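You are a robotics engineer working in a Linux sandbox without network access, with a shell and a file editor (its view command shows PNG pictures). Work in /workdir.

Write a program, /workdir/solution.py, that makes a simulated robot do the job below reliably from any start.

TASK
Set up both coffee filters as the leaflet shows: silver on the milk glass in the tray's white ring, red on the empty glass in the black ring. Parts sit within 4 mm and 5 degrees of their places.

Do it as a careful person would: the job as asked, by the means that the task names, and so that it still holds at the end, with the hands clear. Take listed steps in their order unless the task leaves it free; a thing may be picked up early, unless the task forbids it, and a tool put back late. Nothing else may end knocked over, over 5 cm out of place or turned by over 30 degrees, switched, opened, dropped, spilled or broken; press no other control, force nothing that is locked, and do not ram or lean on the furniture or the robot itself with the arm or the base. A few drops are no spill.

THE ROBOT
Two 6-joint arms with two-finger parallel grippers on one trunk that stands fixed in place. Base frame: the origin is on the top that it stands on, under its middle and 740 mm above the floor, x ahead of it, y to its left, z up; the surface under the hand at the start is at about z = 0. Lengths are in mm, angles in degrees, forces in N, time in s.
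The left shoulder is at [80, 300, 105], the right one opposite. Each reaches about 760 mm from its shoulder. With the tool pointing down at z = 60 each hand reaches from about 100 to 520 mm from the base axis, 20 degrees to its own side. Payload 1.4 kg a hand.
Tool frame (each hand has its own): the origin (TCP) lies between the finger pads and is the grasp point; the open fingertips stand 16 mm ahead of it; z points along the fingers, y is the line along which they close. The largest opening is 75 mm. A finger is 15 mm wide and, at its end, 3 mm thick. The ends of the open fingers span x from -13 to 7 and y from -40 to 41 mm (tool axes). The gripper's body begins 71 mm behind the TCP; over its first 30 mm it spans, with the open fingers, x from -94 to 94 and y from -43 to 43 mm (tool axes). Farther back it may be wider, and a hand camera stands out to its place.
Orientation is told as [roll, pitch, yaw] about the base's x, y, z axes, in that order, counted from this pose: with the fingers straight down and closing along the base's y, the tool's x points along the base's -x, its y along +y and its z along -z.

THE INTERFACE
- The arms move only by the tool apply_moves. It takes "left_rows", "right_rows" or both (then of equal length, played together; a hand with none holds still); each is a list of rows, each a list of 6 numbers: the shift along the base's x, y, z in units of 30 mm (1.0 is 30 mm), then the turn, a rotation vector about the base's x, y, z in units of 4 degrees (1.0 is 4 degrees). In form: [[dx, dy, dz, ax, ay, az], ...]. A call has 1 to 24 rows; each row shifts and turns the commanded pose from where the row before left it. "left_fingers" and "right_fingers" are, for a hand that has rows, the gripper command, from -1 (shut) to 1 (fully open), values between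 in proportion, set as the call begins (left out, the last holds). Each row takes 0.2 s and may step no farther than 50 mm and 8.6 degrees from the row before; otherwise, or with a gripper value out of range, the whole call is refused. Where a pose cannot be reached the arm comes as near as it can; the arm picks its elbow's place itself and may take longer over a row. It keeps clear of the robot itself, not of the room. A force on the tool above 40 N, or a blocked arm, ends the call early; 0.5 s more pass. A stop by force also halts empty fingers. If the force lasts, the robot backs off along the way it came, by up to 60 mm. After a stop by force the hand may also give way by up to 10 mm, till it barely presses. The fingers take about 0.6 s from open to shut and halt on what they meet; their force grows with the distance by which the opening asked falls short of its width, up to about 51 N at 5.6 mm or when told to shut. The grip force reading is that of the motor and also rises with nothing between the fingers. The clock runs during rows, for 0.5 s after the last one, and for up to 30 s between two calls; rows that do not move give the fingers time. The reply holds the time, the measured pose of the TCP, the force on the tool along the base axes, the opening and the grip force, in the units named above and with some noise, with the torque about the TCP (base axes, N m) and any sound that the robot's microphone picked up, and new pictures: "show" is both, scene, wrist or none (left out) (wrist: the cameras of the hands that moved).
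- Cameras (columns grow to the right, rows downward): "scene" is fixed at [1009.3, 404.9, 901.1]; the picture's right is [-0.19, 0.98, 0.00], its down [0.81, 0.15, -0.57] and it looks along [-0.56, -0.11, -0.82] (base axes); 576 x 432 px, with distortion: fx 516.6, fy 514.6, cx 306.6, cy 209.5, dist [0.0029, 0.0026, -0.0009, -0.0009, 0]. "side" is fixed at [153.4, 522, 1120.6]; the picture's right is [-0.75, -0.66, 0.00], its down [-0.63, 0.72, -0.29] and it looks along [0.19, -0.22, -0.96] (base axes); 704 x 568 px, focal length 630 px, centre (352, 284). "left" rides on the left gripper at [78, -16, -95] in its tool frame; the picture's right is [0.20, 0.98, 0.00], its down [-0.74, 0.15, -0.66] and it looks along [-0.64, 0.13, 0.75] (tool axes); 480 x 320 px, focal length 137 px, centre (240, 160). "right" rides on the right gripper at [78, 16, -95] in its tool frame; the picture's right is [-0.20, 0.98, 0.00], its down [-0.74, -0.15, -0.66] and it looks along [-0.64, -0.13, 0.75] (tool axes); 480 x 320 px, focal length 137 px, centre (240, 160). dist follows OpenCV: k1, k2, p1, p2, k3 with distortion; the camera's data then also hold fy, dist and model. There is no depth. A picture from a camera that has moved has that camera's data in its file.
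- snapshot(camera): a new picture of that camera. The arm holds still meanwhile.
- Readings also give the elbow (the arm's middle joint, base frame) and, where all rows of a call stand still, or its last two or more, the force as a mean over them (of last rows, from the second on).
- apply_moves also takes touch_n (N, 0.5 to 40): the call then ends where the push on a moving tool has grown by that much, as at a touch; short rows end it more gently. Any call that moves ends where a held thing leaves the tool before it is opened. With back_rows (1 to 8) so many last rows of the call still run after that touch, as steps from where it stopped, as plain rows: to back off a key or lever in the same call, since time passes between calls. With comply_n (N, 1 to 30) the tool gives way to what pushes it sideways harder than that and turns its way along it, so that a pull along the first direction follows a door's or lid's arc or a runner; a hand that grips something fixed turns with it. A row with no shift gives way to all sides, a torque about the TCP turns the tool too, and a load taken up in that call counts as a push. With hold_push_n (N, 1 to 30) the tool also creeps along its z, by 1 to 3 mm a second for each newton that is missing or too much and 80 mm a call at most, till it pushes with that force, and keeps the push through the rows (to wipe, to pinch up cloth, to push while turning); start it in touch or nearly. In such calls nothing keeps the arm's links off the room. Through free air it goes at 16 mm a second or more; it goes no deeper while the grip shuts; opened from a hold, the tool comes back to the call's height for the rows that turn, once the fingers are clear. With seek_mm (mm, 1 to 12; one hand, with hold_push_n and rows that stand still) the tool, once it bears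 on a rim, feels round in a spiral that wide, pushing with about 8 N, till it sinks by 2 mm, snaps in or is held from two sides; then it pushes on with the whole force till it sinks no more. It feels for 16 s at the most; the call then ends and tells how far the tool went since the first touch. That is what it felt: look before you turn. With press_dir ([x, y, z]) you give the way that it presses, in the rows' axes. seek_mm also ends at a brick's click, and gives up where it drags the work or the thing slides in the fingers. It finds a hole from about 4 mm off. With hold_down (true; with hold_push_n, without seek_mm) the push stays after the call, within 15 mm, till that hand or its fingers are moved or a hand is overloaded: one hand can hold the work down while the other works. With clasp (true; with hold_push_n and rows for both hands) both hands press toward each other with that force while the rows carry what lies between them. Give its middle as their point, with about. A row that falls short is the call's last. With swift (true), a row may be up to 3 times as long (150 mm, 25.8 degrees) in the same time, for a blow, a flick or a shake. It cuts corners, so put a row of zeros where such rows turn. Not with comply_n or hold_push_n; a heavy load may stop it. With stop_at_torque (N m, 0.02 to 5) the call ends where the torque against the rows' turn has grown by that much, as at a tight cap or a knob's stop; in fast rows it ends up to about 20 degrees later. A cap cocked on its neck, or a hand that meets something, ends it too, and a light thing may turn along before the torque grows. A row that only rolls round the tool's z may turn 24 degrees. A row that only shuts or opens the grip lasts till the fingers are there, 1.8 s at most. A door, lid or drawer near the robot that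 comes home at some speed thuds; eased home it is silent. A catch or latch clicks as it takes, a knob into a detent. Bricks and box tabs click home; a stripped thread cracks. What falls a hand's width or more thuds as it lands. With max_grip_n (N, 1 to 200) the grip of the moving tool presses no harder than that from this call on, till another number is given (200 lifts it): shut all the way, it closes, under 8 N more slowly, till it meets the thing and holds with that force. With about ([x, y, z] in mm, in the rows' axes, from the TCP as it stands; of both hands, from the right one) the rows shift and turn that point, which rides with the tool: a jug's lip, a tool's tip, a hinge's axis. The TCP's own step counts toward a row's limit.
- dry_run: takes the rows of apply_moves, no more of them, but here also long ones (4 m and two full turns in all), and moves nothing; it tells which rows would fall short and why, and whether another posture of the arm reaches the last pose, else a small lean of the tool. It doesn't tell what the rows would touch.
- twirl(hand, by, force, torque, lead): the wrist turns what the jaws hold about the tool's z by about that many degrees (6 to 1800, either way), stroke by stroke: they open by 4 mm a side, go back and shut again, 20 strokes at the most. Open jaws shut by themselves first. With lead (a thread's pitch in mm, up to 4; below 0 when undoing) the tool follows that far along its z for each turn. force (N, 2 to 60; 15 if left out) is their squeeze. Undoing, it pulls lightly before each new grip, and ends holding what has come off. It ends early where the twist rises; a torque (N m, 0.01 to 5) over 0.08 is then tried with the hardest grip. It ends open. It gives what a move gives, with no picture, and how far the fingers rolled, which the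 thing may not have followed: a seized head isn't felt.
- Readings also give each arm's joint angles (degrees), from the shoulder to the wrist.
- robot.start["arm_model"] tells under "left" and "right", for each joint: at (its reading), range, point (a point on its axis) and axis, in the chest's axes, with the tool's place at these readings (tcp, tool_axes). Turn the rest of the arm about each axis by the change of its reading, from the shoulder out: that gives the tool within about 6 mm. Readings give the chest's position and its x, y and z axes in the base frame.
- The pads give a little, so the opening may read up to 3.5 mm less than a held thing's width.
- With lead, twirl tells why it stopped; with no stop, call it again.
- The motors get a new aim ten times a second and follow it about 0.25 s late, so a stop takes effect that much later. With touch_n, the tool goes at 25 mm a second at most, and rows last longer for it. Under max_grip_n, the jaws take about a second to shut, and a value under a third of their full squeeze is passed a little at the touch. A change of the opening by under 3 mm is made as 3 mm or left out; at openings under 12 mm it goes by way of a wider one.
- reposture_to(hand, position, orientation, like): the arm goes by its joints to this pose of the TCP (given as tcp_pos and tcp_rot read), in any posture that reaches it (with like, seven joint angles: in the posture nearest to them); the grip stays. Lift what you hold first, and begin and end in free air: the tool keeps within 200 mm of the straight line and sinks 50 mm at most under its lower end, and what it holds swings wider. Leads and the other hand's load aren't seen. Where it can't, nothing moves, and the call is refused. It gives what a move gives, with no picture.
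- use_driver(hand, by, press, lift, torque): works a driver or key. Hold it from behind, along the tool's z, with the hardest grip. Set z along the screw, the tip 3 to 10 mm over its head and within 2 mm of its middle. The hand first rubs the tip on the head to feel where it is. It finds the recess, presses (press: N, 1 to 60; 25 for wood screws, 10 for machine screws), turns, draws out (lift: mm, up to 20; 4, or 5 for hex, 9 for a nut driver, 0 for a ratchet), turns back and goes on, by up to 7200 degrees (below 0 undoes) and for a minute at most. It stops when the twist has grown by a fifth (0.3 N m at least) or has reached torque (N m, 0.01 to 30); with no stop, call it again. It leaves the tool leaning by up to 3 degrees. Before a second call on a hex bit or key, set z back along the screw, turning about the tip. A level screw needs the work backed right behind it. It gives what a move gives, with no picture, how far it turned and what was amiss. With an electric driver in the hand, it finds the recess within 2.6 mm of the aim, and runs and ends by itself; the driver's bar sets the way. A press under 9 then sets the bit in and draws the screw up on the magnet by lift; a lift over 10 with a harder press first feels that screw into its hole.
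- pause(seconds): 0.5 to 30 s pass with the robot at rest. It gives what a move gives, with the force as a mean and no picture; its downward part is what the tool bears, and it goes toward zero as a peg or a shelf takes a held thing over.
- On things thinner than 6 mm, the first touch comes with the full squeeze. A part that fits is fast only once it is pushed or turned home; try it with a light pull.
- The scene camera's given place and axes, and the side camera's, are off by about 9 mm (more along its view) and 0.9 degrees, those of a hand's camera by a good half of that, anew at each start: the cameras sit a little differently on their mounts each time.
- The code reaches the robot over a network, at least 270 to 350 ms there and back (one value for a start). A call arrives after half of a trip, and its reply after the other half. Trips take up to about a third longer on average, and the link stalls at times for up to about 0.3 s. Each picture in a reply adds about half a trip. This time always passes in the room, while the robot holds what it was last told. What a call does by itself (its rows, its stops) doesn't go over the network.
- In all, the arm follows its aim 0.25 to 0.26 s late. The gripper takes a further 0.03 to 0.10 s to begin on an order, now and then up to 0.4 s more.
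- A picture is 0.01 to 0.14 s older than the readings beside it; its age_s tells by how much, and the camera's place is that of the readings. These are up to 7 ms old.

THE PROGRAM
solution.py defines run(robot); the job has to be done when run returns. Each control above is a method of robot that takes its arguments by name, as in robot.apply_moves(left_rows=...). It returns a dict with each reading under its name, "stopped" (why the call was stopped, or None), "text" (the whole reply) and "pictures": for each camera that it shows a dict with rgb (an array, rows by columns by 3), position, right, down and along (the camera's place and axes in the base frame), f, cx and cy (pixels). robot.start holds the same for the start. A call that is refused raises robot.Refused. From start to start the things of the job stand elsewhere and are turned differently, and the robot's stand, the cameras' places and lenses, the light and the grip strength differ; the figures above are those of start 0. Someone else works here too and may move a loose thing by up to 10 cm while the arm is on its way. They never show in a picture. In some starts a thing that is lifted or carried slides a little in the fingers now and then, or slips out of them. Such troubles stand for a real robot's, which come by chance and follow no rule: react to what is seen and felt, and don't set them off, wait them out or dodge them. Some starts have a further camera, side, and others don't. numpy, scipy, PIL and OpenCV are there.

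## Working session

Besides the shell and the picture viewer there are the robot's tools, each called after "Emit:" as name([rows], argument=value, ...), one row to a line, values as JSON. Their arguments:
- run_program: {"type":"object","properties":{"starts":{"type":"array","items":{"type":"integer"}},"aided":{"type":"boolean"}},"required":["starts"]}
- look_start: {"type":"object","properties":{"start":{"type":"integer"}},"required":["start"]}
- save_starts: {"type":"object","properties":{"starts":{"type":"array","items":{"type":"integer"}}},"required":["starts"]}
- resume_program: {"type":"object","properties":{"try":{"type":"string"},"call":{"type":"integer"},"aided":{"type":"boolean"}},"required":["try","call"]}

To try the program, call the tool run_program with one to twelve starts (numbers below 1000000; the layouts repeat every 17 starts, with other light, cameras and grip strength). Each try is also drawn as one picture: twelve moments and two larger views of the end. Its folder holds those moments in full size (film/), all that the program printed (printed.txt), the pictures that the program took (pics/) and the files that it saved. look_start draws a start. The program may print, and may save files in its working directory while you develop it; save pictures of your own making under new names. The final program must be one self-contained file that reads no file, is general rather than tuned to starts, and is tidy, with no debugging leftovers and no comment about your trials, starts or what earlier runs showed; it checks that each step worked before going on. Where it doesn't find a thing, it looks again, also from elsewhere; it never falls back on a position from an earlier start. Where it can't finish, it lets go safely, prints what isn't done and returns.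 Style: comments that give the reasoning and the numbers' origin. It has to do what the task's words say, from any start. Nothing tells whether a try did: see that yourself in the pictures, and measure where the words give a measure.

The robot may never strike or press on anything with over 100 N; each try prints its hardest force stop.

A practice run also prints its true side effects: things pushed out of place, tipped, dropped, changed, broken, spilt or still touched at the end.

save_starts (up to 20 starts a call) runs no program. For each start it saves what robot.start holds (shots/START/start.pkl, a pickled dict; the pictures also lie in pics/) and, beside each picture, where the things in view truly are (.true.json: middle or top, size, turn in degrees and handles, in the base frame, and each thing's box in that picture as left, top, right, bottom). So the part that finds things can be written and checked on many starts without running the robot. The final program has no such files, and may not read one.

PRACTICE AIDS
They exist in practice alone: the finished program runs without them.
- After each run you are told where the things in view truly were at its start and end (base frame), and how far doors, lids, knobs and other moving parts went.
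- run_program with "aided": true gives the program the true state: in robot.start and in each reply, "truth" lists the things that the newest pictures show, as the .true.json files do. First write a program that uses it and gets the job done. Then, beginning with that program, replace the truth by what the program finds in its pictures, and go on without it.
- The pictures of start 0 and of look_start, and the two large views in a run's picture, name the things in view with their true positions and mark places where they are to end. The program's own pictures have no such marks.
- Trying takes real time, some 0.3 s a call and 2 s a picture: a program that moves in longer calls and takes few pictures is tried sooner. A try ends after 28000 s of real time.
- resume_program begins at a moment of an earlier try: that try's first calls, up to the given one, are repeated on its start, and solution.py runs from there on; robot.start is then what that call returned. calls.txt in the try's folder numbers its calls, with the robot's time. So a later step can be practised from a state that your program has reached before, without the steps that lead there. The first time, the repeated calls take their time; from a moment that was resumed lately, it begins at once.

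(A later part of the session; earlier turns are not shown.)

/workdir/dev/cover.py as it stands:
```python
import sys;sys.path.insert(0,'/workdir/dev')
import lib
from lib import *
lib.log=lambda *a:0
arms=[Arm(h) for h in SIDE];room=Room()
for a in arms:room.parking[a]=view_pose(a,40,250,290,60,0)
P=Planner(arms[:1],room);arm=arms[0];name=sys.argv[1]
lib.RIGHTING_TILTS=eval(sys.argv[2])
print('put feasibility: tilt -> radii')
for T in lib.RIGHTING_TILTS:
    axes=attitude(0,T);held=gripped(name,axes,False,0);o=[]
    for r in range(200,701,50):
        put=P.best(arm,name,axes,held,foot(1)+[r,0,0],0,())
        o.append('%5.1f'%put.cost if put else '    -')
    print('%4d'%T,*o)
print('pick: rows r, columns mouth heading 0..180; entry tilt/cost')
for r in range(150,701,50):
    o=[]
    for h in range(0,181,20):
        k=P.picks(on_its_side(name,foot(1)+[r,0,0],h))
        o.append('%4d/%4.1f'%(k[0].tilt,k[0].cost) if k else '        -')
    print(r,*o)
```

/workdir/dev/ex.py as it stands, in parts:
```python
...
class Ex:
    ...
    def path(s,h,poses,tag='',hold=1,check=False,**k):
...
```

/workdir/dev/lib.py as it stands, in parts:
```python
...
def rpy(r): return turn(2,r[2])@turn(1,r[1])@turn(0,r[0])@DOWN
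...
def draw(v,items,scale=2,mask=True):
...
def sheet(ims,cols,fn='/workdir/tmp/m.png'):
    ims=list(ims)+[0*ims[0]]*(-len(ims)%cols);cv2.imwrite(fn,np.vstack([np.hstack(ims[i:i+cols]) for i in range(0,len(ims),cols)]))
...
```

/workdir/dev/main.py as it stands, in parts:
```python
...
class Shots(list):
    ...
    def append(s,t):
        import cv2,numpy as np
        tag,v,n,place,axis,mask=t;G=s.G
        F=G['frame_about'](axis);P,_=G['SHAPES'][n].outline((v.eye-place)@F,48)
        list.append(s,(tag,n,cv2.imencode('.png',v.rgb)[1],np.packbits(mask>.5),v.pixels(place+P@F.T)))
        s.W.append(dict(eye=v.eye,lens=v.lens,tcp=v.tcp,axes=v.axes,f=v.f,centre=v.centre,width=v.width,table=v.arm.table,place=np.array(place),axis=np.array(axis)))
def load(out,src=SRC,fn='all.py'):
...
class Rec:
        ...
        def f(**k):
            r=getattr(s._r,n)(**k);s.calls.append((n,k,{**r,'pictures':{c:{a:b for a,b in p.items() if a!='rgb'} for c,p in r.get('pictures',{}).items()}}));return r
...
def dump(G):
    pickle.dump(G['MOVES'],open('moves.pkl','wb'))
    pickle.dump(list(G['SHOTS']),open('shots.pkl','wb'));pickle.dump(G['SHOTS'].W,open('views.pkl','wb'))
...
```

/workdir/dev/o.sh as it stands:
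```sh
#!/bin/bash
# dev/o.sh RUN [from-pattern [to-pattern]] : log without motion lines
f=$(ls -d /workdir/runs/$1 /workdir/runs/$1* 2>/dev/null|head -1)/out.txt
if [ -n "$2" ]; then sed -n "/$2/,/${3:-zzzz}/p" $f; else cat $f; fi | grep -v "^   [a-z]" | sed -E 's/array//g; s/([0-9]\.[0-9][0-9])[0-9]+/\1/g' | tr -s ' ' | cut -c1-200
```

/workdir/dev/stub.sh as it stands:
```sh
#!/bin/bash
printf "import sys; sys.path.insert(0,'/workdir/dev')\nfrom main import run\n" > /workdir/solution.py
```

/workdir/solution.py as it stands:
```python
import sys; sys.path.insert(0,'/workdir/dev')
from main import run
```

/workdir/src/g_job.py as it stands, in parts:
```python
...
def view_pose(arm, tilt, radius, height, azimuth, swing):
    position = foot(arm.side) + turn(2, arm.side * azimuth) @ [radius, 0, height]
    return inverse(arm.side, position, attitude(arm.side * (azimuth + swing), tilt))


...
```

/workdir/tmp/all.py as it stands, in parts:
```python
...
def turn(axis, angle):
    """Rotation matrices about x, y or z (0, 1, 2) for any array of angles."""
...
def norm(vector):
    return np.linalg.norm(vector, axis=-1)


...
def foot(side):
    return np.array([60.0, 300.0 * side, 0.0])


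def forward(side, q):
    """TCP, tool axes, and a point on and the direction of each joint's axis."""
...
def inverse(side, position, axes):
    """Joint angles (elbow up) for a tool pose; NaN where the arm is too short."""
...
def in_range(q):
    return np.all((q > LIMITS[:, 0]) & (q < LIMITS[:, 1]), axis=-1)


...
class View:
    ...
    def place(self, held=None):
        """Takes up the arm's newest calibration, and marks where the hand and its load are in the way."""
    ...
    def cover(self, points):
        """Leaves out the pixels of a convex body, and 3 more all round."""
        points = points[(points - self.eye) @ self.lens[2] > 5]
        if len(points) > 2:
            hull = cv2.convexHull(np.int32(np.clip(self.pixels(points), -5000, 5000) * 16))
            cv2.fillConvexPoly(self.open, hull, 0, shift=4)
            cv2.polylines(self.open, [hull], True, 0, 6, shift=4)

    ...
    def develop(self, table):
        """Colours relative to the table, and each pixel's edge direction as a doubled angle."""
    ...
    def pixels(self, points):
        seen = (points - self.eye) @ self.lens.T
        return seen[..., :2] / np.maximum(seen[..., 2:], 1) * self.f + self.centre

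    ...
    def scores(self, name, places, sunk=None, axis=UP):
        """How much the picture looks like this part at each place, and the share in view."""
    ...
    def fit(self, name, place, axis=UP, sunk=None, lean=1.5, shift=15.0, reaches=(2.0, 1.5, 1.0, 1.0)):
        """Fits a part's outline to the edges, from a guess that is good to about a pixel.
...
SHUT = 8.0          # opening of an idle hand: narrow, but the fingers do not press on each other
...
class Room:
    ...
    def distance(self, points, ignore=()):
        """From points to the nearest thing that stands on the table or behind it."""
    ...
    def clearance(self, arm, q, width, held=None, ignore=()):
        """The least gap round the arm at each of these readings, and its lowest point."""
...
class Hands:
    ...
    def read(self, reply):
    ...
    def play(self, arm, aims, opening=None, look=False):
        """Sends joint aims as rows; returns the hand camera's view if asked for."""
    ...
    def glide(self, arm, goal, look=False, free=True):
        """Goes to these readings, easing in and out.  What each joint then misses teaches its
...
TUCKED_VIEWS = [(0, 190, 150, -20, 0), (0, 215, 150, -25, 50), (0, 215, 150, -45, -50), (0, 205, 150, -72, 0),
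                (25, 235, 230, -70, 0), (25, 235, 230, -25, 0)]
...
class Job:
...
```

Emit:
run_program(starts=[1005,3,7,9], aided=true)

```text
start 1005: the program ran to its end; ended at 1347 s after 468 calls; force stops 0; side effects: none; picture: runs/023_start1005/film.png
truly, at the start (base frame, mm): coffee tray middle [357.0, -155.0, 10.0], turned -34.0 degrees; milk glass middle [555.0, -287.0, 41.0], turned -87.0 degrees; silver filter saucer middle [334.0, 124.0, 9.0], turned -110.0 degrees; silver filter chamber middle [418.0, 39.0, 26.0], turned 21.0 degrees; silver filter tamper middle [805.0, -272.0, 19.0], turned 167.0 degrees; silver filter lid middle [135.0, -152.0, 16.0], turned 78.0 degrees; empty glass middle [65.0, 78.0, 41.0], turned -46.0 degrees; red filter saucer middle [403.0, -420.0, 9.0], turned -171.0 degrees; red filter chamber middle [641.0, -420.0, 26.0], turned 131.0 degrees; red filter tamper middle [220.0, 50.0, 19.0], turned 77.0 degrees; red filter lid middle [503.0, -517.0, 16.0], turned -40.0 degrees; leaflet middle [682.0, 18.0, 133.0], turned -47.0 degrees
truly, at the end (base frame, mm): coffee tray middle [357.0, -155.0, 10.0], turned -34.0 degrees; milk glass middle [305.0, -120.0, 50.0], turned -48.0 degrees; silver filter saucer middle [304.0, -121.0, 93.0], turned -130.0 degrees; silver filter chamber middle [305.0, -120.0, 119.0], turned 25.0 degrees; silver filter tamper middle [305.0, -121.0, 128.0], turned -128.0 degrees; silver filter lid middle [306.0, -120.0, 154.0], turned 89.0 degrees; empty glass middle [409.0, -189.0, 50.0], turned -129.0 degrees; red filter saucer middle [409.0, -189.0, 93.0], turned -133.0 degrees; red filter chamber middle [408.0, -189.0, 119.0], turned 180.0 degrees;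 red filter tamper middle [407.0, -190.0, 128.0], turned 46.0 degrees; red filter lid middle [407.0, -189.0, 154.0], turned 4.0 degrees
Setback: the red chamber has not gone into the red saucer.
Both filters are set up.

start 3: the program ran to its end; ended at 854 s after 437 calls; force stops 0; side effects: none; picture: runs/023_start3/film.png
truly, at the start (base frame, mm): coffee tray middle [322.0, -267.0, 10.0], turned 146.0 degrees; milk glass middle [125.0, -496.0, 41.0], turned 87.0 degrees; silver filter saucer middle [568.0, 124.0, 9.0], turned 9.0 degrees; silver filter chamber middle [310.0, -33.0, 26.0], turned 74.0 degrees; silver filter tamper middle [526.0, -578.0, 19.0], turned 48.0 degrees; silver filter lid middle [315.0, 134.0, 16.0], turned 10.0 degrees; empty glass middle [133.0, 41.0, 41.0], turned -13.0 degrees; red filter saucer middle [263.0, -512.0, 9.0], turned -103.0 degrees; red filter chamber middle [377.0, -465.0, 26.0], turned 18.0 degrees; red filter tamper middle [187.0, -52.0, 19.0], turned -58.0 degrees; red filter lid middle [233.0, -704.0, 16.0], turned -153.0 degrees
truly, at the end (base frame, mm): coffee tray middle [322.0, -267.0, 10.0], turned 146.0 degrees; milk glass middle [346.0, -428.0, 27.0], turned -128.0 degrees; silver filter saucer middle [568.0, 124.0, 9.0], turned 9.0 degrees; silver filter chamber middle [310.0, -33.0, 26.0], turned 74.0 degrees; silver filter tamper middle [526.0, -578.0, 19.0], turned 48.0 degrees; silver filter lid middle [315.0, 134.0, 16.0], turned 10.0 degrees; empty glass middle [133.0, 41.0, 41.0], turned -13.0 degrees; red filter saucer middle [263.0, -512.0, 9.0], turned -103.0 degrees; red filter chamber middle [404.0, -482.0, 26.0], turned 22.0 degrees; red filter tamper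 middle [187.0, -52.0, 19.0], turned -58.0 degrees; red filter lid middle [233.0, -704.0, 16.0], turned -153.0 degrees

    yield from chunks
    yield buf + _floatstr(value)
                ~~~~~~~~~^^^^^^^
RecursionError: maximum recursion depth exceeded

start 7: the program ran to its end; ended at 781 s after 210 calls; force stops 0; side effects: none; picture: runs/023_start7/film.png
truly, at the start (base frame, mm): coffee tray middle [256.0, 165.0, 10.0], turned -100.0 degrees; milk glass middle [378.0, -67.0, 41.0], turned -105.0 degrees; silver filter saucer middle [96.0, 491.0, 9.0], turned 70.0 degrees; silver filter chamber middle [328.0, 426.0, 26.0], turned 16.0 degrees; silver filter tamper middle [195.0, -224.0, 19.0], turned 96.0 degrees; silver filter lid middle [411.0, 262.0, 16.0], turned -93.0 degrees; empty glass middle [416.0, 155.0, 41.0], turned -77.0 degrees; red filter saucer middle [214.0, -83.0, 9.0], turned -56.0 degrees; red filter chamber middle [491.0, -284.0, 26.0], turned 26.0 degrees; red filter tamper middle [177.0, 377.0, 19.0], turned -14.0 degrees; red filter lid middle [286.0, -306.0, 16.0], turned -106.0 degrees; leaflet middle [618.0, 235.0, 133.0], turned -87.0 degrees
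truly, at the end (base frame, mm): coffee tray middle [256.0, 165.0, 10.0], turned -100.0 degrees; milk glass middle [354.0, -484.0, 41.0], turned -33.0 degrees; silver filter saucer middle [96.0, 491.0, 9.0], turned 70.0 degrees; silver filter chamber middle [328.0, 426.0, 26.0], turned 16.0 degrees; silver filter tamper middle [195.0, -224.0, 19.0], turned 96.0 degrees; silver filter lid middle [411.0, 262.0, 16.0], turned -93.0 degrees; empty glass middle [236.0, 596.0, 41.0], turned 45.0 degrees; red filter saucer middle [214.0, -83.0, 9.0], turned -56.0 degrees; red filter chamber middle [491.0, -284.0, 26.0], turned 26.0 degrees; red filter tamper middle [177.0, 377.0, 19.0], turned -14.0 degrees; red filter lid middle [286.0, -306.0, 16.0], turned -106.0 degrees

start 9: the program ran to its end; ended at 466 s after 129 calls; force stops 0; side effects: none; picture: runs/023_start9/film.png
truly, at the start (base frame, mm): coffee tray middle [345.0, -255.0, 10.0], turned 107.0 degrees; milk glass middle [129.0, -417.0, 41.0], turned -75.0 degrees; silver filter saucer middle [242.0, -43.0, 9.0], turned -78.0 degrees; silver filter chamber middle [475.0, -4.0, 26.0], turned 84.0 degrees; silver filter tamper middle [138.0, -105.0, 19.0], turned -114.0 degrees; silver filter lid middle [234.0, 290.0, 16.0], turned -176.0 degrees; empty glass middle [421.0, 294.0, 41.0], turned 15.0 degrees; red filter saucer middle [255.0, -631.0, 9.0], turned -18.0 degrees; red filter chamber middle [274.0, -502.0, 26.0], turned -168.0 degrees; red filter tamper middle [91.0, 144.0, 19.0], turned -76.0 degrees; red filter lid middle [397.0, -478.0, 16.0], turned -37.0 degrees; leaflet middle [645.0, -60.0, 133.0], turned -91.0 degrees
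truly, at the end (base frame, mm): coffee tray middle [345.0, -255.0, 10.0], turned 107.0 degrees; milk glass middle [134.0, -424.0, 41.0], turned 15.0 degrees; silver filter saucer middle [242.0, -43.0, 9.0], turned -78.0 degrees; silver filter chamber middle [473.0, -4.0, 26.0], turned 65.0 degrees; silver filter tamper middle [138.0, -105.0, 19.0], turned -114.0 degrees; silver filter lid middle [234.0, 290.0, 16.0], turned -176.0 degrees; empty glass middle [421.0, 294.0, 41.0], turned 15.0 degrees; red filter saucer middle [255.0, -631.0, 9.0], turned -18.0 degrees; red filter chamber middle [127.0, -549.0, 26.0], turned -33.0 degrees; red filter tamper middle [91.0, 144.0, 19.0], turned -76.0 degrees; red filter lid middle [397.0, -478.0, 16.0], turned -37.0 degrees
```

```bash
cd /workdir && for s in 3 7 9; do echo "== $s"; dev/o.sh 023_start$s | grep -E "LAY|LYING|SEARCH|STOOD|SETBACK|STAGE|MOUNT|SURE|STOP|Error|CK" | cut -c1-150 | uniq | head -24; done; echo; dev/o.sh 023_start1005 | grep -E "SETBACK|SLIP|STOP|track.*-> \[" | head
```

```text
== 3
LAY milk glass 50 [ 275. -400. 0.] r 237.12 mouth [ 0.69 -0.32 0.65]
CK laid_milk_glass_300 call 71
SEARCH milk glass [ 275. -400. 0.] 4 {}
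LYING milk glass 6534 [ 344. -430. 0.] 330 0.39 0.27
LYING milk glass 289 [ 343. -431. 0.] 330.0 0.4 0.27
STOP ["right hand out of reach, approached as far as the arm can: row 9 (row 9: the arm would meet the robot's body; short by 8.0 mm and 4.0 degrees)"
SEARCH milk glass [ 200. -200. 0.] 3 {}
LYING milk glass 978 [ 236. -323. 0.] 150 0.21 0.2
LYING milk glass 289 [ 235. -324. 0.] 150.0 0.22 0.14
SEARCH milk glass [ 500. -200. 0.] 4 {}
LYING milk glass 4179 [ 410. -203. 0.] 234 0.27 0.21
LYING milk glass 289 [ 407. -201. 0.] 235.5 0.28 0.08
SEARCH milk glass [200. 200. 0.] 4 {}
LYING milk glass 4145 [284. 167. 0.] 330 0.17 0.13
LYING milk glass 289 [283. 168. 0.] 330.0 0.17 0.11
RecursionError: maximum recursion depth exceeded
== 7
LAY empty glass 50 [250. 575. 0.] r 334.25 mouth [-0.44 0.63 0.64]
CK laid_empty_glass_297 call 71
SEARCH empty glass [250. 575. 0.] 4 {}
LYING empty glass 3724 [205. 638. 0.] 126 0.41 0.34
LYING empty glass 289 [207. 639. 0.] 123.0 0.44 0.26
SURE black ring [240.82 107.57 8.98] 3
MOUNT empty glass 380.0 left tilt 70 0 gap 22.22 9.34 [-81.74 39.86 76.56 68.13 70.42 39.65]
SURE empty glass [227.44 603.05 24.2 ] 2
MOUNT empty glass 408.1 left tilt 70 0 gap 22.51 9.32 [-81.94 39.36 77.25 67.96 70.44 39.42]
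STAGE empty glass [227.58 602.37 0. ] 39.78 [-43.3 -10.17 153.34 -27.09 132.6 21.11]
STOOD empty glass [227.97 601.51 -0.28] 4
LAYFAIL the silver chamber does not show between the fingers
LAY milk glass 10 [ 375. -450. 0.] r 348.89 mouth [-0.7 -0.32 0.64]
CK laid_milk_glass_578 call 155
SEARCH milk glass [ 375. -450. 0.] 4 {}
LYING milk glass 6920 [ 321. -507. 0.] 210 0.37 0.32
LYING milk glass 289 [ 321. -507. 0.] 213.0 0.44 0.26
SURE white ring [261.38 229.98 9.1 ] 3
MOUNT milk glass 651.0 right tilt 50 0 gap 31.76 6.26 [-67.08 21.9 114.98 50.09 55.15 77.01]
SURE milk glass [ 356.04 -484.49 24.13] 1
MOUNT milk glass 694.0 right tilt 50 0 gap 31.86 6.26 [-66.93 21.79 114.98 50.04 55.14 77.2 ]
STAGE milk glass [ 354.89 -484.26 0. ] 77.69 [-35.45 -11.97 139.99 2.59 80.74 -10.08]
STOOD milk glass [ 353.38 -481.8 -0. ] 4
== 9
LAYFAIL no spot to lay
STAGE silver chamber [473.26 -2.77 0. ] 45.72 [36.47 47.61 54.96 56.9 96.71 20.48]
LAYFAIL no spot to lay
STAGE milk glass [ 126.54 -417.08 0. ] 18.82 [-56.97 -31.37 137.81 65.02 83.65 -45.38]
LAY red chamber 50 [ 100. -575. 0.] r 277.89 mouth [-0.68 -0.53 0.51]
CK laid_red_chamber_440 call 122
SEARCH red chamber [ 100. -575. 0.] 4 {'red chamber': (([ 125.45, -548.31, 0.31]), 0.94)}
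STOOD red chamber [ 125.45 -548.31 0.31] 4

SETBACK red chamber 803.1 the red chamber has not gone into the red saucer
```

```bash
cd /workdir && grep -n "RecursionError\|Traceback\|repeated\|File \"all" runs/023_start3/out.txt | head -12; awk '/LYING milk glass 289 \[283/{f=1} f{print; if(++n>14)exit}' runs/023_start3/out.txt | cut -c1-170; grep STOP runs/023_start3/out.txt | cut -c1-600; tail -3 runs/023_start3/calls.txt; cat > dev/lying.py <<'E'
"""python3 dev/lying.py RUN i : the views of the i-th lying search, with the best outline"""
import sys,os,io,glob,pickle,time
sys.path.insert(0,'/workdir/dev');os.chdir('/workdir/tmp')
import main,lib,numpy as np
G=main.load(sys.stdout);ims=[]
for a in sys.argv[1:]:
    run,i=a.split(':')
    name,centre,views,job=pickle.load(open(sorted(glob.glob(f'/workdir/runs/{run}/views_*.pkl'),key=lambda f:int(f[:-4].split('_')[-1]))[int(i)],'rb'))
    for v in views:v.place().develop(v.arm.table)
    spots=centre+G['box_corners'](*[np.arange(-210,211,3)]*2,[0]);got=[]
    o=G['on_its_side'];G['on_its_side']=lambda *a:(got.append(o(*a)),got[-1])[1]
    t=time.process_time();G['find_lying'](views,name,spots[job.room.distance(spots)>15]);m=got[-1];G['on_its_side']=o;print('cpu',time.process_time()-t)
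    for v in views:
        s=v.scores(name,m.place[None],0,m.axis);f=v.fit(name,m.place,m.axis,0);print(np.round(s,2).ravel(),'fit',round(f.quality,2),f.middle-m.middle,round(np.linalg.norm(m.middle-v.eye)))
        im=lib.draw(v,[(name,m.place,m.axis,'')],4,False);u=(np.array(im.shape[1::-1])-(v.pixels(m.place+m.axis*m.shape.height/2)+.5)*4).astype(int)
        x,y=np.clip(u-180,0,np.array(im.shape[1::-1])-360);ims.append(im[y:y+360,x:x+360])
    ims+=[0*ims[0]]*(-len(ims)%4)
lib.sheet(ims,4)
E
python3 dev/lying.py 023_start3:0 023_start7:0 023_start7:1
```

```text
155:Traceback (most recent call last):
160:  File "all.py", line 1758, in work_on
163:  File "all.py", line 1472, in search
165:  File "all.py", line 1455, in look_at
168:  File "all.py", line 1325, in clear_way
171:  File "all.py", line 1342, in park
174:  File "all.py", line 1328, in travel
177:  File "all.py", line 1325, in clear_way
180:  File "all.py", line 1342, in park
183:  File "all.py", line 1328, in travel
186:  File "all.py", line 1325, in clear_way
189:  File "all.py", line 1342, in park
LYING milk glass 289 [283. 168.   0.] 330.0 0.17 0.11
Traceback (most recent call last):
  File "/workdir/dev/main.py", line 53, in run
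    try: G['trial'](G['Job'](r),start) if start in G['PLAN'] and robot.start['time_s']==0 else G['run'](r)
         ~~~~~~~~~~^^^^^^^^^^^^^^^^^^^
  File "<string>", line 35, in trial
  File "all.py", line 1758, in work_on
    self.search(missing[0])
    ~~~~~~~~~~~^^^^^^^^^^^^
  File "all.py", line 1472, in search
    views = self.look_at(arm, centre + box_corners(*[np.arange(-100, 101, 50)] * 2, [20]))
  File "all.py", line 1455, in look_at
    self.clear_way(arm)
    ~~~~~~~~~~~~~~^^^^^
  File "all.py", line 1325, in clear_way
STOP  ["right hand out of reach, approached as far as the arm can: row 9 (row 9: the arm would meet the robot's body; short by 8.0 mm and 4.0 degrees)"] [ 29.41 -36.21 131.16  68.48  88.81  -4.75] [ -4.   -38.55 131.66  71.62  64.95 -55.19]
435 851.2 s apply_moves
436 852.5 s apply_moves
437 853.5 s apply_moves
LYING milk glass 6534 [ 344. -430.    0.] 330 0.39 0.27
LYING milk glass 289 [ 343. -431.    0.] 330.0 0.4 0.27
cpu 24.59193458
[0.43 0.64] fit 0.45 [-2.19  0.26  2.35] 232
[0.46 1.  ] fit 0.49 [ 1.73 -3.76 -2.22] 267
[0.28 0.71] fit 0.31 [-1.31  0.06  0.88] 272
[0.36 1.  ] fit 0.38 [ 0.25 -0.21  0.3 ] 244
LYING empty glass 3724 [205. 638.   0.] 126 0.41 0.34
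LYING empty glass 289 [207. 639.   0.] 123.0 0.44 0.26
cpu 11.306504259
[0.39 0.56] fit 0.43 [-0.81 -1.47  0.  ] 230
[0.38 1.  ] fit 0.37 [-1.4  -1.83  0.76] 219
[0.42 1.  ] fit 0.44 [ 0.4  -3.79  1.92] 287
[0.52 1.  ] fit 0.44 [ 1.18 -2.47  1.54] 254
LYING milk glass 6920 [ 321. -507.    0.] 210 0.37 0.32
LYING milk glass 289 [ 321. -507.    0.] 213.0 0.44 0.26
cpu 25.660407261000003
[0.53 0.5 ] fit 0.65 [-1.24 -0.05  0.7 ] 124
[0.61 1.  ] fit 0.67 [-0.59  0.84  2.04] 172
[0.35 1.  ] fit 0.37 [3.7  5.59 4.25] 293
[0.18 0.95] fit 0.24 [-0.46  0.99  1.31] 241
```

View /workdir/tmp/m.png

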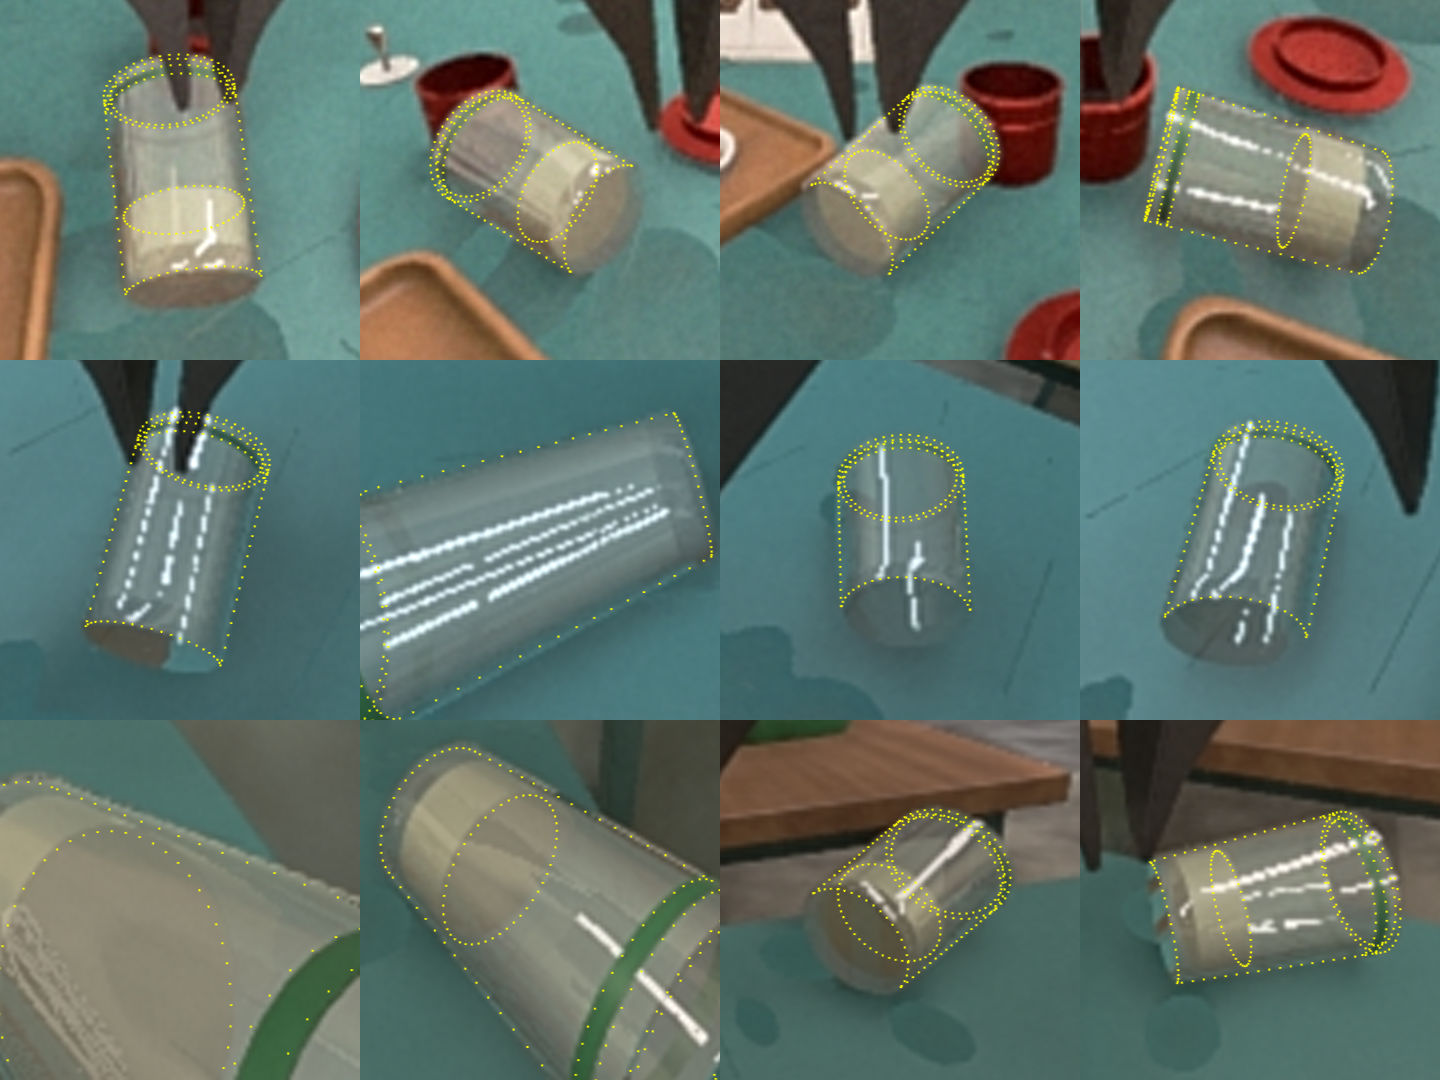

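```bash
cd /workdir && awk '/STOP/{f=1} f{print; if(++n>32)exit}' runs/023_start3/out.txt | grep -v "^  no" | cut -c1-110 | tr -s ' ' | grep -v LYING; python3 - <<'E'
import pickle,numpy as np
np.set_printoptions(precision=1,suppress=True,linewidth=200)
M=pickle.load(open('runs/023_start3/moves.pkl','rb'))
last={}
for i,m in enumerate(M):
    if 85<i<112 and m[1]=='right':print(i,round(m[0]),m[1],m[4][-1],m[5]-m[4][-1])
E
```

```text
STOP ["right hand out of reach, approached as far as the arm can: row 9 (row 9: the arm would meet the robot'
 route right 1
 glide right 13 miss [-1.7 -0.82 1.5 -0.04 -0.9 -2.75] mm [-4.61 -5.91 -4.19]
 glide right 13 miss [-1.65 -1.37 2.1 -1. -1.46 -2.74] mm [-5.25 -3.61 -3.43]
SEARCH milk glass [ 200. -200. 0.] 3 {}
 route right 1
 glide right 19 miss [-0.68 -0.25 0.61 0.63 -1.41 -1.5 ] mm [-4.44 -3.51 -3.05]
 route right 1
 glide right 12 miss [-0.21 -0.18 0.79 0.89 -0.11 -1.45] mm [-5.59 -3.66 -3.24]
 glide right 11 miss [ 0.21 -0.61 1.7 0.03 1.04 -1.3 ] mm [-4.65 -2.82 -3.26]
 route right 1
 glide right 11 miss [-0.21 -0.21 1.32 0.01 -0.26 -1.18] mm [-3.49 -2.65 -3.86]
 glide right 11 miss [-0.38 -0.68 2.05 -0.59 -1.06 -1.17] mm [-4.09 -2.38 -3.94]
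 glide right 11 miss [-0.35 -1.77 3.6 -2.23 -1.42 -1.31] mm [-3.72 -1.25 -3.49]
 glide right 12 miss [-0.4 -3.44 6.32 -3.27 -1.47 -2.17] mm [-8.31 -5.08 -3.45]
SEARCH milk glass [ 500. -200. 0.] 4 {}
 route right 1
 glide right 12 miss [-1.01 -2.02 3.76 -2.76 -1.79 -2.39] mm [-3.76 -3.83 -4.2 ]
 glide right 11 miss [-1.36 -1.09 1.93 -0.81 -2.03 -2.24] mm [-5.87 -2.65 -3.57]
 glide right 17 miss [-2.7 0.82 -0.17 0.23 -2.81 -2.97] mm [-4.21 -4.69 -2.7 ]
 route left 1
 glide left 12 miss [ 0.22 0.08 -0.08 -0.06 0.22 0.45] mm [ 0.71 -0.1 0.25]
 glide left 12 miss [-0.03 0.15 -0.04 -0.07 -0.2 -0.02] mm [ 0.74 -0.25 -0.14]
 glide left 12 miss [-0.29 0.16 -0.03 -0.02 0.03 0.02] mm [ 0.39 0.87 -0.21]
 glide left 12 miss [-0.06 -0.24 -0.07 0.19 -0.07 -0.2 ] mm [-0.47 0.19 0.71]
 route left 2
 glide left 10 miss [ 0.45 -0.08 0.29 -0.13 0.26 0.25] mm [-0.68 -0.18 -1.14]
 glide left 12 miss [ 0.28 0.08 -0.12 0.31 0.29 0.31] mm [-0.49 0.46 0.06]
 glide left 10 miss [-0.05 -0.19 -0.08 0.01 -0.12 -0.31] mm [-0.14 0.11 0.7 ]
86 380 right [ 11.8  -9.4 114.   76.4  90.4  61.6] [-1.6 -1.3  2.2 -1.  -1.4 -2.7]
87 385 right [19.3  9.8 98.7 38.7 95.   6.8] [-0.7 -0.1  0.8  0.7 -1.4 -1.5]
88 389 right [ 15.3  23.6  76.6  61.7  82.3 -34.3] [-0.2 -0.   1.   1.  -0.1 -1.5]
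89 393 right [ 12.   37.7  53.9  84.2  71.  -73.9] [ 0.2 -0.4  1.9  0.1  1.1 -1.3]
90 397 right [ 17.6  39.   53.5  83.6  87.  -37.5] [-0.2 -0.1  1.5  0.1 -0.3 -1.2]
91 401 right [ 23.   40.8  51.3  83.1 101.9   0.3] [-0.4 -0.5  2.3 -0.5 -1.1 -1.2]
92 404 right [ 28.3  42.4  50.2  82.2 116.3  37.4] [-0.4 -1.7  3.9 -2.2 -1.6 -1.4]
93 408 right [ 33.9  44.6  47.1  82.  131.8  75.7] [-0.4 -3.3  6.6 -3.2 -1.7 -2.3]
95 427 right [ 33.9  44.6  47.1  82.  131.8  75.7] [-0.5 -3.4  6.6 -3.4 -1.7 -2.2]
96 431 right [ 10.1  25.7  61.9  77.1 120.3  55.3] [-1.1 -2.   4.1 -2.7 -2.  -2.5]
97 434 right [-13.2  10.3  70.4  75.6 110.2  36.9] [-1.4 -1.1  2.3 -0.7 -2.2 -2.4]
98 439 right [-59.9 -20.5  87.5  72.8  90.1   0.2] [-2.8  0.7  0.2  0.3 -2.9 -3.2]
110 496 right [-59.9 -20.5  87.5  72.8  90.1   0.2] [-2.9  0.6  0.1  0.3 -3.  -3.2]
```

```bash
cd /workdir && python3 - <<'E'
import pickle,sys,numpy as np,glob
sys.path.insert(0,'dev')
from lib import *
C=pickle.load(open('runs/023_start3/calls.pkl','rb'))
pos=np.array(C[0][2]['right_tcp_pos']);ax=rpy(C[0][2]['right_tcp_rot'])
hit=None
for i,(n,k,r) in enumerate(C[1:],1):
    if 'right_rows' in k:
        P=[]
        for row in k['right_rows']:
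            pos=pos+np.array(row[:3])*30;ax=Rotation.from_rotvec(np.array(row[3:])*4,degrees=True).as_matrix()@ax;P.append((pos,ax))
        m=np.array(r['right_tcp_pos']);R=rpy(r['right_tcp_rot'])
        if 'out of reach' in r['text']:
            hit=i;print(r['text'].split('truth')[0][:700]);print('stopped',r['stopped'])
            for p,a in P:print(p-m,Rotation.from_matrix(a@R.T).as_rotvec(degrees=True),inverse(-1,p,a))
            pos,ax=m,R
        elif hit and i<hit+6:print('after',m-pos,Rotation.from_matrix(R@ax.T).as_rotvec(degrees=True))
E
grep -l "STOP" runs/*/out.txt
```

```text
time_s: 364.8
left_tcp_pos: [184.1, 516.4, 291.1]
left_tcp_rot: [-0.1, -40.2, 60.1]
left_contact_force: [-0.3, 0.4, 0.4]
left_wrist_torque: [0.01, 0.02, 0.05]
left_width: 8.2
left_finger_force: 0.1
left_joint angles: [-60.3, -20.8, 0.0, 87.7, 72.9, 89.7, -0.2]
left_elbow: [23.0, 235.9, 351.9]
right_tcp_pos: [181.9, -231.5, 113.8]
right_tcp_rot: [-0.2, -16.6, 34.4]
right_contact_force: [1.2, 1.9, 2.2]
right_wrist_torque: [-0.01, -0.03, -0.03]
right_width: 8.7
right_finger_force: 0.2
right_joint angles: [29.4, -36.2, 0.0, 131.2, 68.5, 88.8, -4.7]
right_elbow: [-59.0, -367.1, 318.0]
right hand out of reach, approached as far as the arm can: row 9 (row 9: the arm would meet the robot's body; sho
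stopped None
[-17.8  60.7  -0.9] [  1.69 -10.92 -19.76] [ 62.88 -33.82 131.38  65.81 112.05  44.65]
[-16.8  56.3  -1.5] [  0.87 -10.02 -18.67] [ 60.96 -33.95 131.42  65.99 110.68  41.77]
[-15.3  49.2  -2.2] [ -0.25  -8.56 -16.87] [ 57.8  -34.2  131.47  66.32 108.46  37.07]
[-13.6  40.2  -3. ] [ -1.38  -6.6  -14.38] [ 53.59 -34.5  131.54  66.74 105.46  30.78]
[-11.7  29.8  -3.7] [ -2.19  -4.34 -11.28] [ 48.4  -34.88 131.65  67.24 101.81  23.07]
[-9.8 18.9 -4.1] [-2.39 -2.03 -7.67] [ 42.52 -35.3  131.76  67.82  97.65  14.32]
[-7.8  8.1 -4.2] [-1.8  -0.03 -3.68] [ 36.13 -35.79 131.87  68.47  93.13   4.79]
[-5.5 -1.9 -4.1] [-0.47  1.33  0.48] [ 29.5  -36.27 131.99  69.13  88.43  -5.09]
[ -2.8 -10.8  -3.8] [1.43 1.83 4.63] [ 22.87 -36.77 132.11  69.78  83.72 -14.98]
[  0.4 -18.4  -3.3] [3.6  1.38 8.55] [ 16.51 -37.24 132.24  70.39  79.19 -24.48]
[  4.  -24.8  -2.4] [ 5.71  0.1  12.05] [ 10.65 -37.68 132.33  70.98  75.02 -33.23]
[  7.7 -30.1  -1.4] [ 7.52 -1.7  15.01] [  5.47 -38.07 132.44  71.49  71.35 -40.93]
[ 11.2 -34.3  -0.2] [ 8.89 -3.67 17.36] [  1.22 -38.39 132.51  71.91  68.34 -47.26]
[ 14.1 -37.3   0.9] [ 9.79 -5.41 19.05] [ -1.88 -38.63 132.56  72.2   66.12 -51.92]
[ 16.  -39.2   1.7] [10.29 -6.58 20.06] [ -3.82 -38.77 132.59  72.39  64.75 -54.8 ]
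[ 16.6 -39.8   1.9] [10.46 -7.   20.4 ] [ -4.47 -38.84 132.63  72.45  64.28 -55.77]
[ 16.6 -39.8   1.9] [10.46 -7.   20.4 ] [ -4.47 -38.84 132.63  72.45  64.28 -55.77]
[ 16.6 -39.8   1.9] [10.46 -7.   20.4 ] [ -4.47 -38.84 132.63  72.45  64.28 -55.77]
[ 22.7 -40.9   6.2] [ 9.62 -8.05 20.35] [ -4.   -38.5  131.63  71.66  64.97 -55.2 ]
after [-5.3 -6.  -4.8] [0.16 0.97 1.11]
after [-5.9 -3.6 -4.2] [1.5  0.25 1.05]
after [-5.7 -3.5 -4.1] [1.43 0.19 1.05]
after [-5.7 -3.5 -4.1] [1.43 0.19 1.05]
after [-5.5 -3.6 -5.1] [-0.11  1.5   1.27]
runs/023_start3/out.txt
```

```bash
cd /workdir
cat > dev/probe.py <<'E'
import sys;sys.path.insert(0,'/workdir/dev')
import lib
from lib import *
lib.log=lambda *a:0;lib.MOVES=[]
def run(robot):
    out=open('out.txt','w');P=lambda *a:print(*a,file=out,flush=True)
    job=Job(robot);H=job.hands;rng=np.random.default_rng(1);R=[]
    for arm in job.arms:
        H.play(arm,[arm.aim],SHUT);H.glide(arm,view_pose(arm,0,190,150,-arm.q[0],0));H.glide(arm,view_pose(arm,*TUCKED_VIEWS[-1]))
    arm=job.arms[1];arm.errors[:]=0;H.glide(arm,view_pose(arm,20,260,200,-20,0))
    def rows(qs):
        o=[];p,a=arm.command
        for tp,ta in zip(*forward(arm.side,qs)[:2]):
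            o.append([*(tp-p)/30,*Rotation.from_matrix(ta@a.T).as_rotvec(degrees=True)/4]);p,a=tp,ta
        return np.array(o).tolist()
    while len(R)<260:
        az=rng.uniform(-80,20);r=rng.uniform(90,200);z=rng.uniform(20,230);t=rng.uniform(0,50);sw=rng.uniform(-90,90)
        q=view_pose(arm,t,r,z,az,sw)
        if not in_range(q):continue
        g=job.room.clearance(arm,q,SHUT)[0]
        if not 0<g<50:continue
        q0=view_pose(arm,t,280,150,az,sw)
        if not in_range(q0):continue
        qs=np.vstack([np.linspace(arm.aim,q0,7)[1:],np.linspace(q0,q,7)[1:]])
        r=robot.dry_run(right_rows=rows(qs));R.append((q,g,r['text'][:400]))
    pickle.dump(R,open('probe.pkl','wb'))
    # resync test
    def test(tag):
        for pose in ((20,260,200,-20,0),(10,300,160,-40,20),(20,260,200,-20,0)):
            g=view_pose(arm,*pose);H.glide(arm,g,free=False);P(tag,arm.q-g,forward(-1,arm.q)[0]-forward(-1,g)[0])
    test('before')
    for k in range(3):
        arm.command=(arm.command[0]+[6,-5,4],turn(2,2)@arm.command[1]);test('offset')
        r=robot.pause(seconds=.5)
        r2=robot.reposture_to(hand='right',position=r['right_tcp_pos'],orientation=r['right_tcp_rot'],like=r['right_joint angles'])
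        P(r['right_tcp_pos'],r2['right_tcp_pos'],r['right_tcp_rot'],r2['right_tcp_rot'],r2['time_s']-r['time_s'],r2['text'].split('time_s')[0],r2['text'].split('\n')[-3:])
        H.read(r);arm.aim,arm.command=arm.q,forward(-1,arm.q)[:2];H.read(r2);test('resync')
E
printf "import sys; sys.path.insert(0,'/workdir/dev')\nfrom probe import run\n" > solution.py
```

```text
(no output)
```

Emit:
run_program(starts=[7], aided=true)

```text
start 7: the program ran to its end; ended at 182 s after 294 calls; force stops 0; side effects: none; picture: runs/024_start7/film.png
truly, at the start (base frame, mm): coffee tray middle [256.0, 165.0, 10.0], turned -100.0 degrees; milk glass middle [378.0, -67.0, 41.0], turned -105.0 degrees; silver filter saucer middle [96.0, 491.0, 9.0], turned 70.0 degrees; silver filter chamber middle [328.0, 426.0, 26.0], turned 16.0 degrees; silver filter tamper middle [195.0, -224.0, 19.0], turned 96.0 degrees; silver filter lid middle [411.0, 262.0, 16.0], turned -93.0 degrees; empty glass middle [416.0, 155.0, 41.0], turned -77.0 degrees; red filter saucer middle [214.0, -83.0, 9.0], turned -56.0 degrees; red filter chamber middle [491.0, -284.0, 26.0], turned 26.0 degrees; red filter tamper middle [177.0, 377.0, 19.0], turned -14.0 degrees; red filter lid middle [286.0, -306.0, 16.0], turned -106.0 degrees; leaflet middle [618.0, 235.0, 133.0], turned -87.0 degrees
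truly, at the end (base frame, mm): coffee tray middle [256.0, 165.0, 10.0], turned -100.0 degrees; milk glass middle [378.0, -67.0, 41.0], turned -105.0 degrees; silver filter saucer middle [96.0, 491.0, 9.0], turned 70.0 degrees; silver filter chamber middle [328.0, 426.0, 26.0], turned 16.0 degrees; silver filter tamper middle [195.0, -224.0, 19.0], turned 96.0 degrees; silver filter lid middle [411.0, 262.0, 16.0], turned -93.0 degrees; empty glass middle [416.0, 155.0, 41.0], turned -77.0 degrees; red filter saucer middle [214.0, -83.0, 9.0], turned -56.0 degrees; red filter chamber middle [491.0, -284.0, 26.0], turned 26.0 degrees; red filter tamper middle [177.0, 377.0, 19.0], turned -14.0 degrees; red filter lid middle [286.0, -306.0, 16.0], turned -106.0 degrees; leaflet middle [618.0, 235.0, 133.0], turned -87.0 degrees
```

```bash
cd /workdir && dev/stub.sh; cut -c1-250 runs/024_start7/out.txt | tr -s ' '; python3 - <<'E'
import pickle,sys,re
sys.path.insert(0,'dev')
from lib import *
R=pickle.load(open('runs/024_start7/probe.pkl','rb'))
from collections import Counter
print(Counter(re.sub(r'[\d.]+','N',t)[:110] for q,g,t in R).most_common(4))
for q,g,t in sorted(R,key=lambda r:-r[1]):
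    if 'body' in t:
        tcp,ax,pts,_=forward(-1,q);cam=tcp+ax@[81,17,-98]-foot(-1)
        print(round(g),q.round(),'cam r,z',round(norm(cam[:2])),round(cam[2]),re.findall(r'short by ([\d.]+)',t)[-1:], re.findall(r'row (\d+)',t)[:1])
E
```

```text
before [ 0.12 0.01 -0.02 -0.06 -0.18 0.21] [-0.11 1.27 0.1 ]
before [ 0.08 -0.25 0.48 -0.42 0.16 0.07] [-0.13 -0.14 -0.91]
before [-0.01 0.28 -0.15 0.12 -0.08 0.09] [ 0.27 0.37 -0.51]
offset [ 1.31 -0.78 1.51 -0.5 1.21 2.62] [-4.83 2.86 -3.8 ]
offset [ 1.43 -0.57 1.52 -0.91 0.83 3.28] [-5.81 4.76 -3.89]
offset [ 1.96 -1.2 1.8 -0.68 1.44 3.71] [-6.63 5.48 -3.4 ]
[297.7, -205.6, 196.6] [297.7, -205.5, 196.6] [-0.1, -20.1, 18.0] [-0.1, -20.1, 18.1] 1.0999999999999943 ['right_elbow: [34.9, -310.3, 364.9]', 'chest position: [-0.2, -0.0, 104.9]', 'chest axes: [[1.0, 0.0, 0.0], [0.0, 1.0, 0.0], [0.0, 0.0, 1.0]]']
resync [-0.02 0. 0.11 -0.06 0.01 -0.01] [-0.03 -0.12 -0.51]
resync [ 0.12 -0.11 0.12 -0.06 0.15 0.14] [-0.41 0.07 -0.01]
resync [ 0.03 0.25 -0.12 0.04 -0.01 0.02] [ 0.48 0.37 -0.51]
offset [ 1.29 -0.73 1.43 0.03 0.84 3.11] [-7.11 3.47 -3.99]
offset [ 1.41 -0.3 1.13 -0.55 0.74 3.37] [-5.81 5.07 -3.51]
offset [ 1.82 -1.15 2.08 -0.88 1.3 3.6 ] [-6.42 5.27 -4.8 ]
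[297.9, -205.8, 195.3] [297.9, -205.6, 195.3] [0.0, -20.0, 18.0] [0.0, -20.0, 18.1] 1.1000000000000227 ['right_elbow: [35.0, -310.0, 365.1]', 'chest position: [-0.2, -0.0, 104.9]', 'chest axes: [[1.0, 0.0, 0.0], [0.0, 1.0, 0.0], [0.0, 0.0, 1.0]]']
resync [-0.08 -0.02 0.12 0.02 -0.09 0.06] [-0.42 -0.22 -0.49]
resync [ 0.18 0.05 0.03 -0.09 0.04 0.07] [-0.32 0.87 -0.4 ]
resync [ 0.07 0.11 0.12 -0.06 0.01 -0.02] [-0.03 0.28 -1. ]
offset [ 1.26 -1.11 1.07 -0.09 0.9 3.17] [-6.14 3.58 -0.61]
offset [ 1.56 -0.78 1.8 -0.9 0.83 3.55] [-7.31 4.66 -4.1 ]
offset [ 1.71 -1.11 1.57 -0.58 1.1 3.3 ] [-6.13 5.17 -2.71]
[298.2, -205.9, 197.2] [298.1, -205.8, 197.1] [0.1, -20.1, 18.2] [0.0, -20.0, 18.3] 1.1000000000000227 ['right_elbow: [35.1, -310.0, 365.0]', 'chest position: [-0.2, -0.0, 104.9]', 'chest axes: [[1.0, 0.0, 0.0], [0.0, 1.0, 0.0], [0.0, 0.0, 1.0]]']
resync [-0.11 -0.04 -0. 0.14 -0.23 -0.2 ] [-0.62 -0.22 0.1 ]
resync [ 0.14 -0.14 0.25 -0.1 0.24 0.16] [-0.51 -0.24 -0.39]
resync [ 0.09 0.16 0.03 -0.16 0. -0.01] [ 0.69 0.68 -0.69]
[('every row is in reach', 230), ("right hand would fall short: row N (row N: the arm would meet the robot's body; short by N mm and N degrees; n", 25), ("right hand would fall short: row N, N (row N: the arm would meet the robot's body; short by N mm and N degrees", 4), ("right hand would fall short: row N, N, N (row N: the arm would meet the robot's body; short by N mm and N degr", 1)]
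36 [109. -20. 142.  73. 133. 113.] cam r,z 181 64 ['13.0'] ['6']
34 [ 56. -32. 135.  71.  90.  -4.] cam r,z 23 178 ['14.0'] ['12']
30 [  1. -50. 132.  76.  90.   0.] cam r,z 20 188 ['5.0'] ['12']
27 [  6. -46. 130.  79.  89.  -4.] cam r,z 15 201 ['4.0'] ['12']
26 [ 46. -29. 137.  72.  90. -13.] cam r,z 21 175 ['18.0'] ['12']
25 [ 72. -34. 137.  68.  89.  -5.] cam r,z 23 169 ['20.0'] ['12']
21 [ 54. -53. 156.  50. 127.  51.] cam r,z 99 63 ['6.0'] ['12']
21 [ 92. -25. 148.  68. 121. 109.] cam r,z 179 66 ['7.0'] ['12']
19 [ 16. -54. 136.  59.  90.   0.] cam r,z 36 163 ['11.0'] ['12']
19 [ 82. -47. 161.  37. 123.  45.] cam r,z 108 40 ['23.0'] ['12']
19 [-16. -27. 136.  65.  89.  -9.] cam r,z 39 163 ['18.0'] ['12']
18 [ 21. -62. 137.  66.  97.   8.] cam r,z 27 162 ['14.0'] ['12']
17 [ 76. -42. 136.  75.  90.   1.] cam r,z 19 180 ['22.0'] ['12']
16 [  9. -54. 137.  67.  72. -28.] cam r,z 27 160 ['21.0'] ['12']
15 [ 50. -53. 138.  72.  77. -29.] cam r,z 29 159 ['27.0'] ['12']
15 [-22. -46. 137.  60.  84. -10.] cam r,z 35 159 ['17.0'] ['12']
14 [ 64. -46. 137.  67.  76. -32.] cam r,z 42 158 ['9.0'] ['12']
14 [ -6. -30. 139.  66.  89.  -8.] cam r,z 27 158 ['28.0'] ['12']
13 [ 80. -63. 138.  61.  91.   1.] cam r,z 24 157 ['4.0'] ['11']
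10 [ 46. -37. 138.  62.  88.  -7.] cam r,z 32 154 ['27.0'] ['12']
9 [ 72. -25. 137.  61.  90.   1.] cam r,z 56 153 ['10.0'] ['12']
6 [  4. -60. 140.  55.  78. -11.] cam r,z 36 150 ['9.0'] ['11']
5 [ 53. -54. 140.  70.  71. -36.] cam r,z 36 149 ['23.0'] ['12']
5 [ 34. -29. 143.  44.  93.   7.] cam r,z 83 111 ['8.0'] ['12']
3 [ 39. -64. 140.  62.  97.   7.] cam r,z 28 147 ['11.0'] ['11']
2 [ 62. -56. 141.  63.  83. -11.] cam r,z 9 146 ['18.0'] ['11']
2 [-11. -25. 143.  43.  87.  -8.] cam r,z 80 107 ['12.0'] ['12']
2 [ 87. -37. 149.  68. 113.  92.] cam r,z 156 93 ['20.0'] ['12']
1 [ -5. -34. 151.  60.  93.  50.] cam r,z 117 113 ['8.0'] ['12']
1 [ 43. -37. 149.  70. 114.  95.] cam r,z 157 92 ['5.0'] ['12']
```

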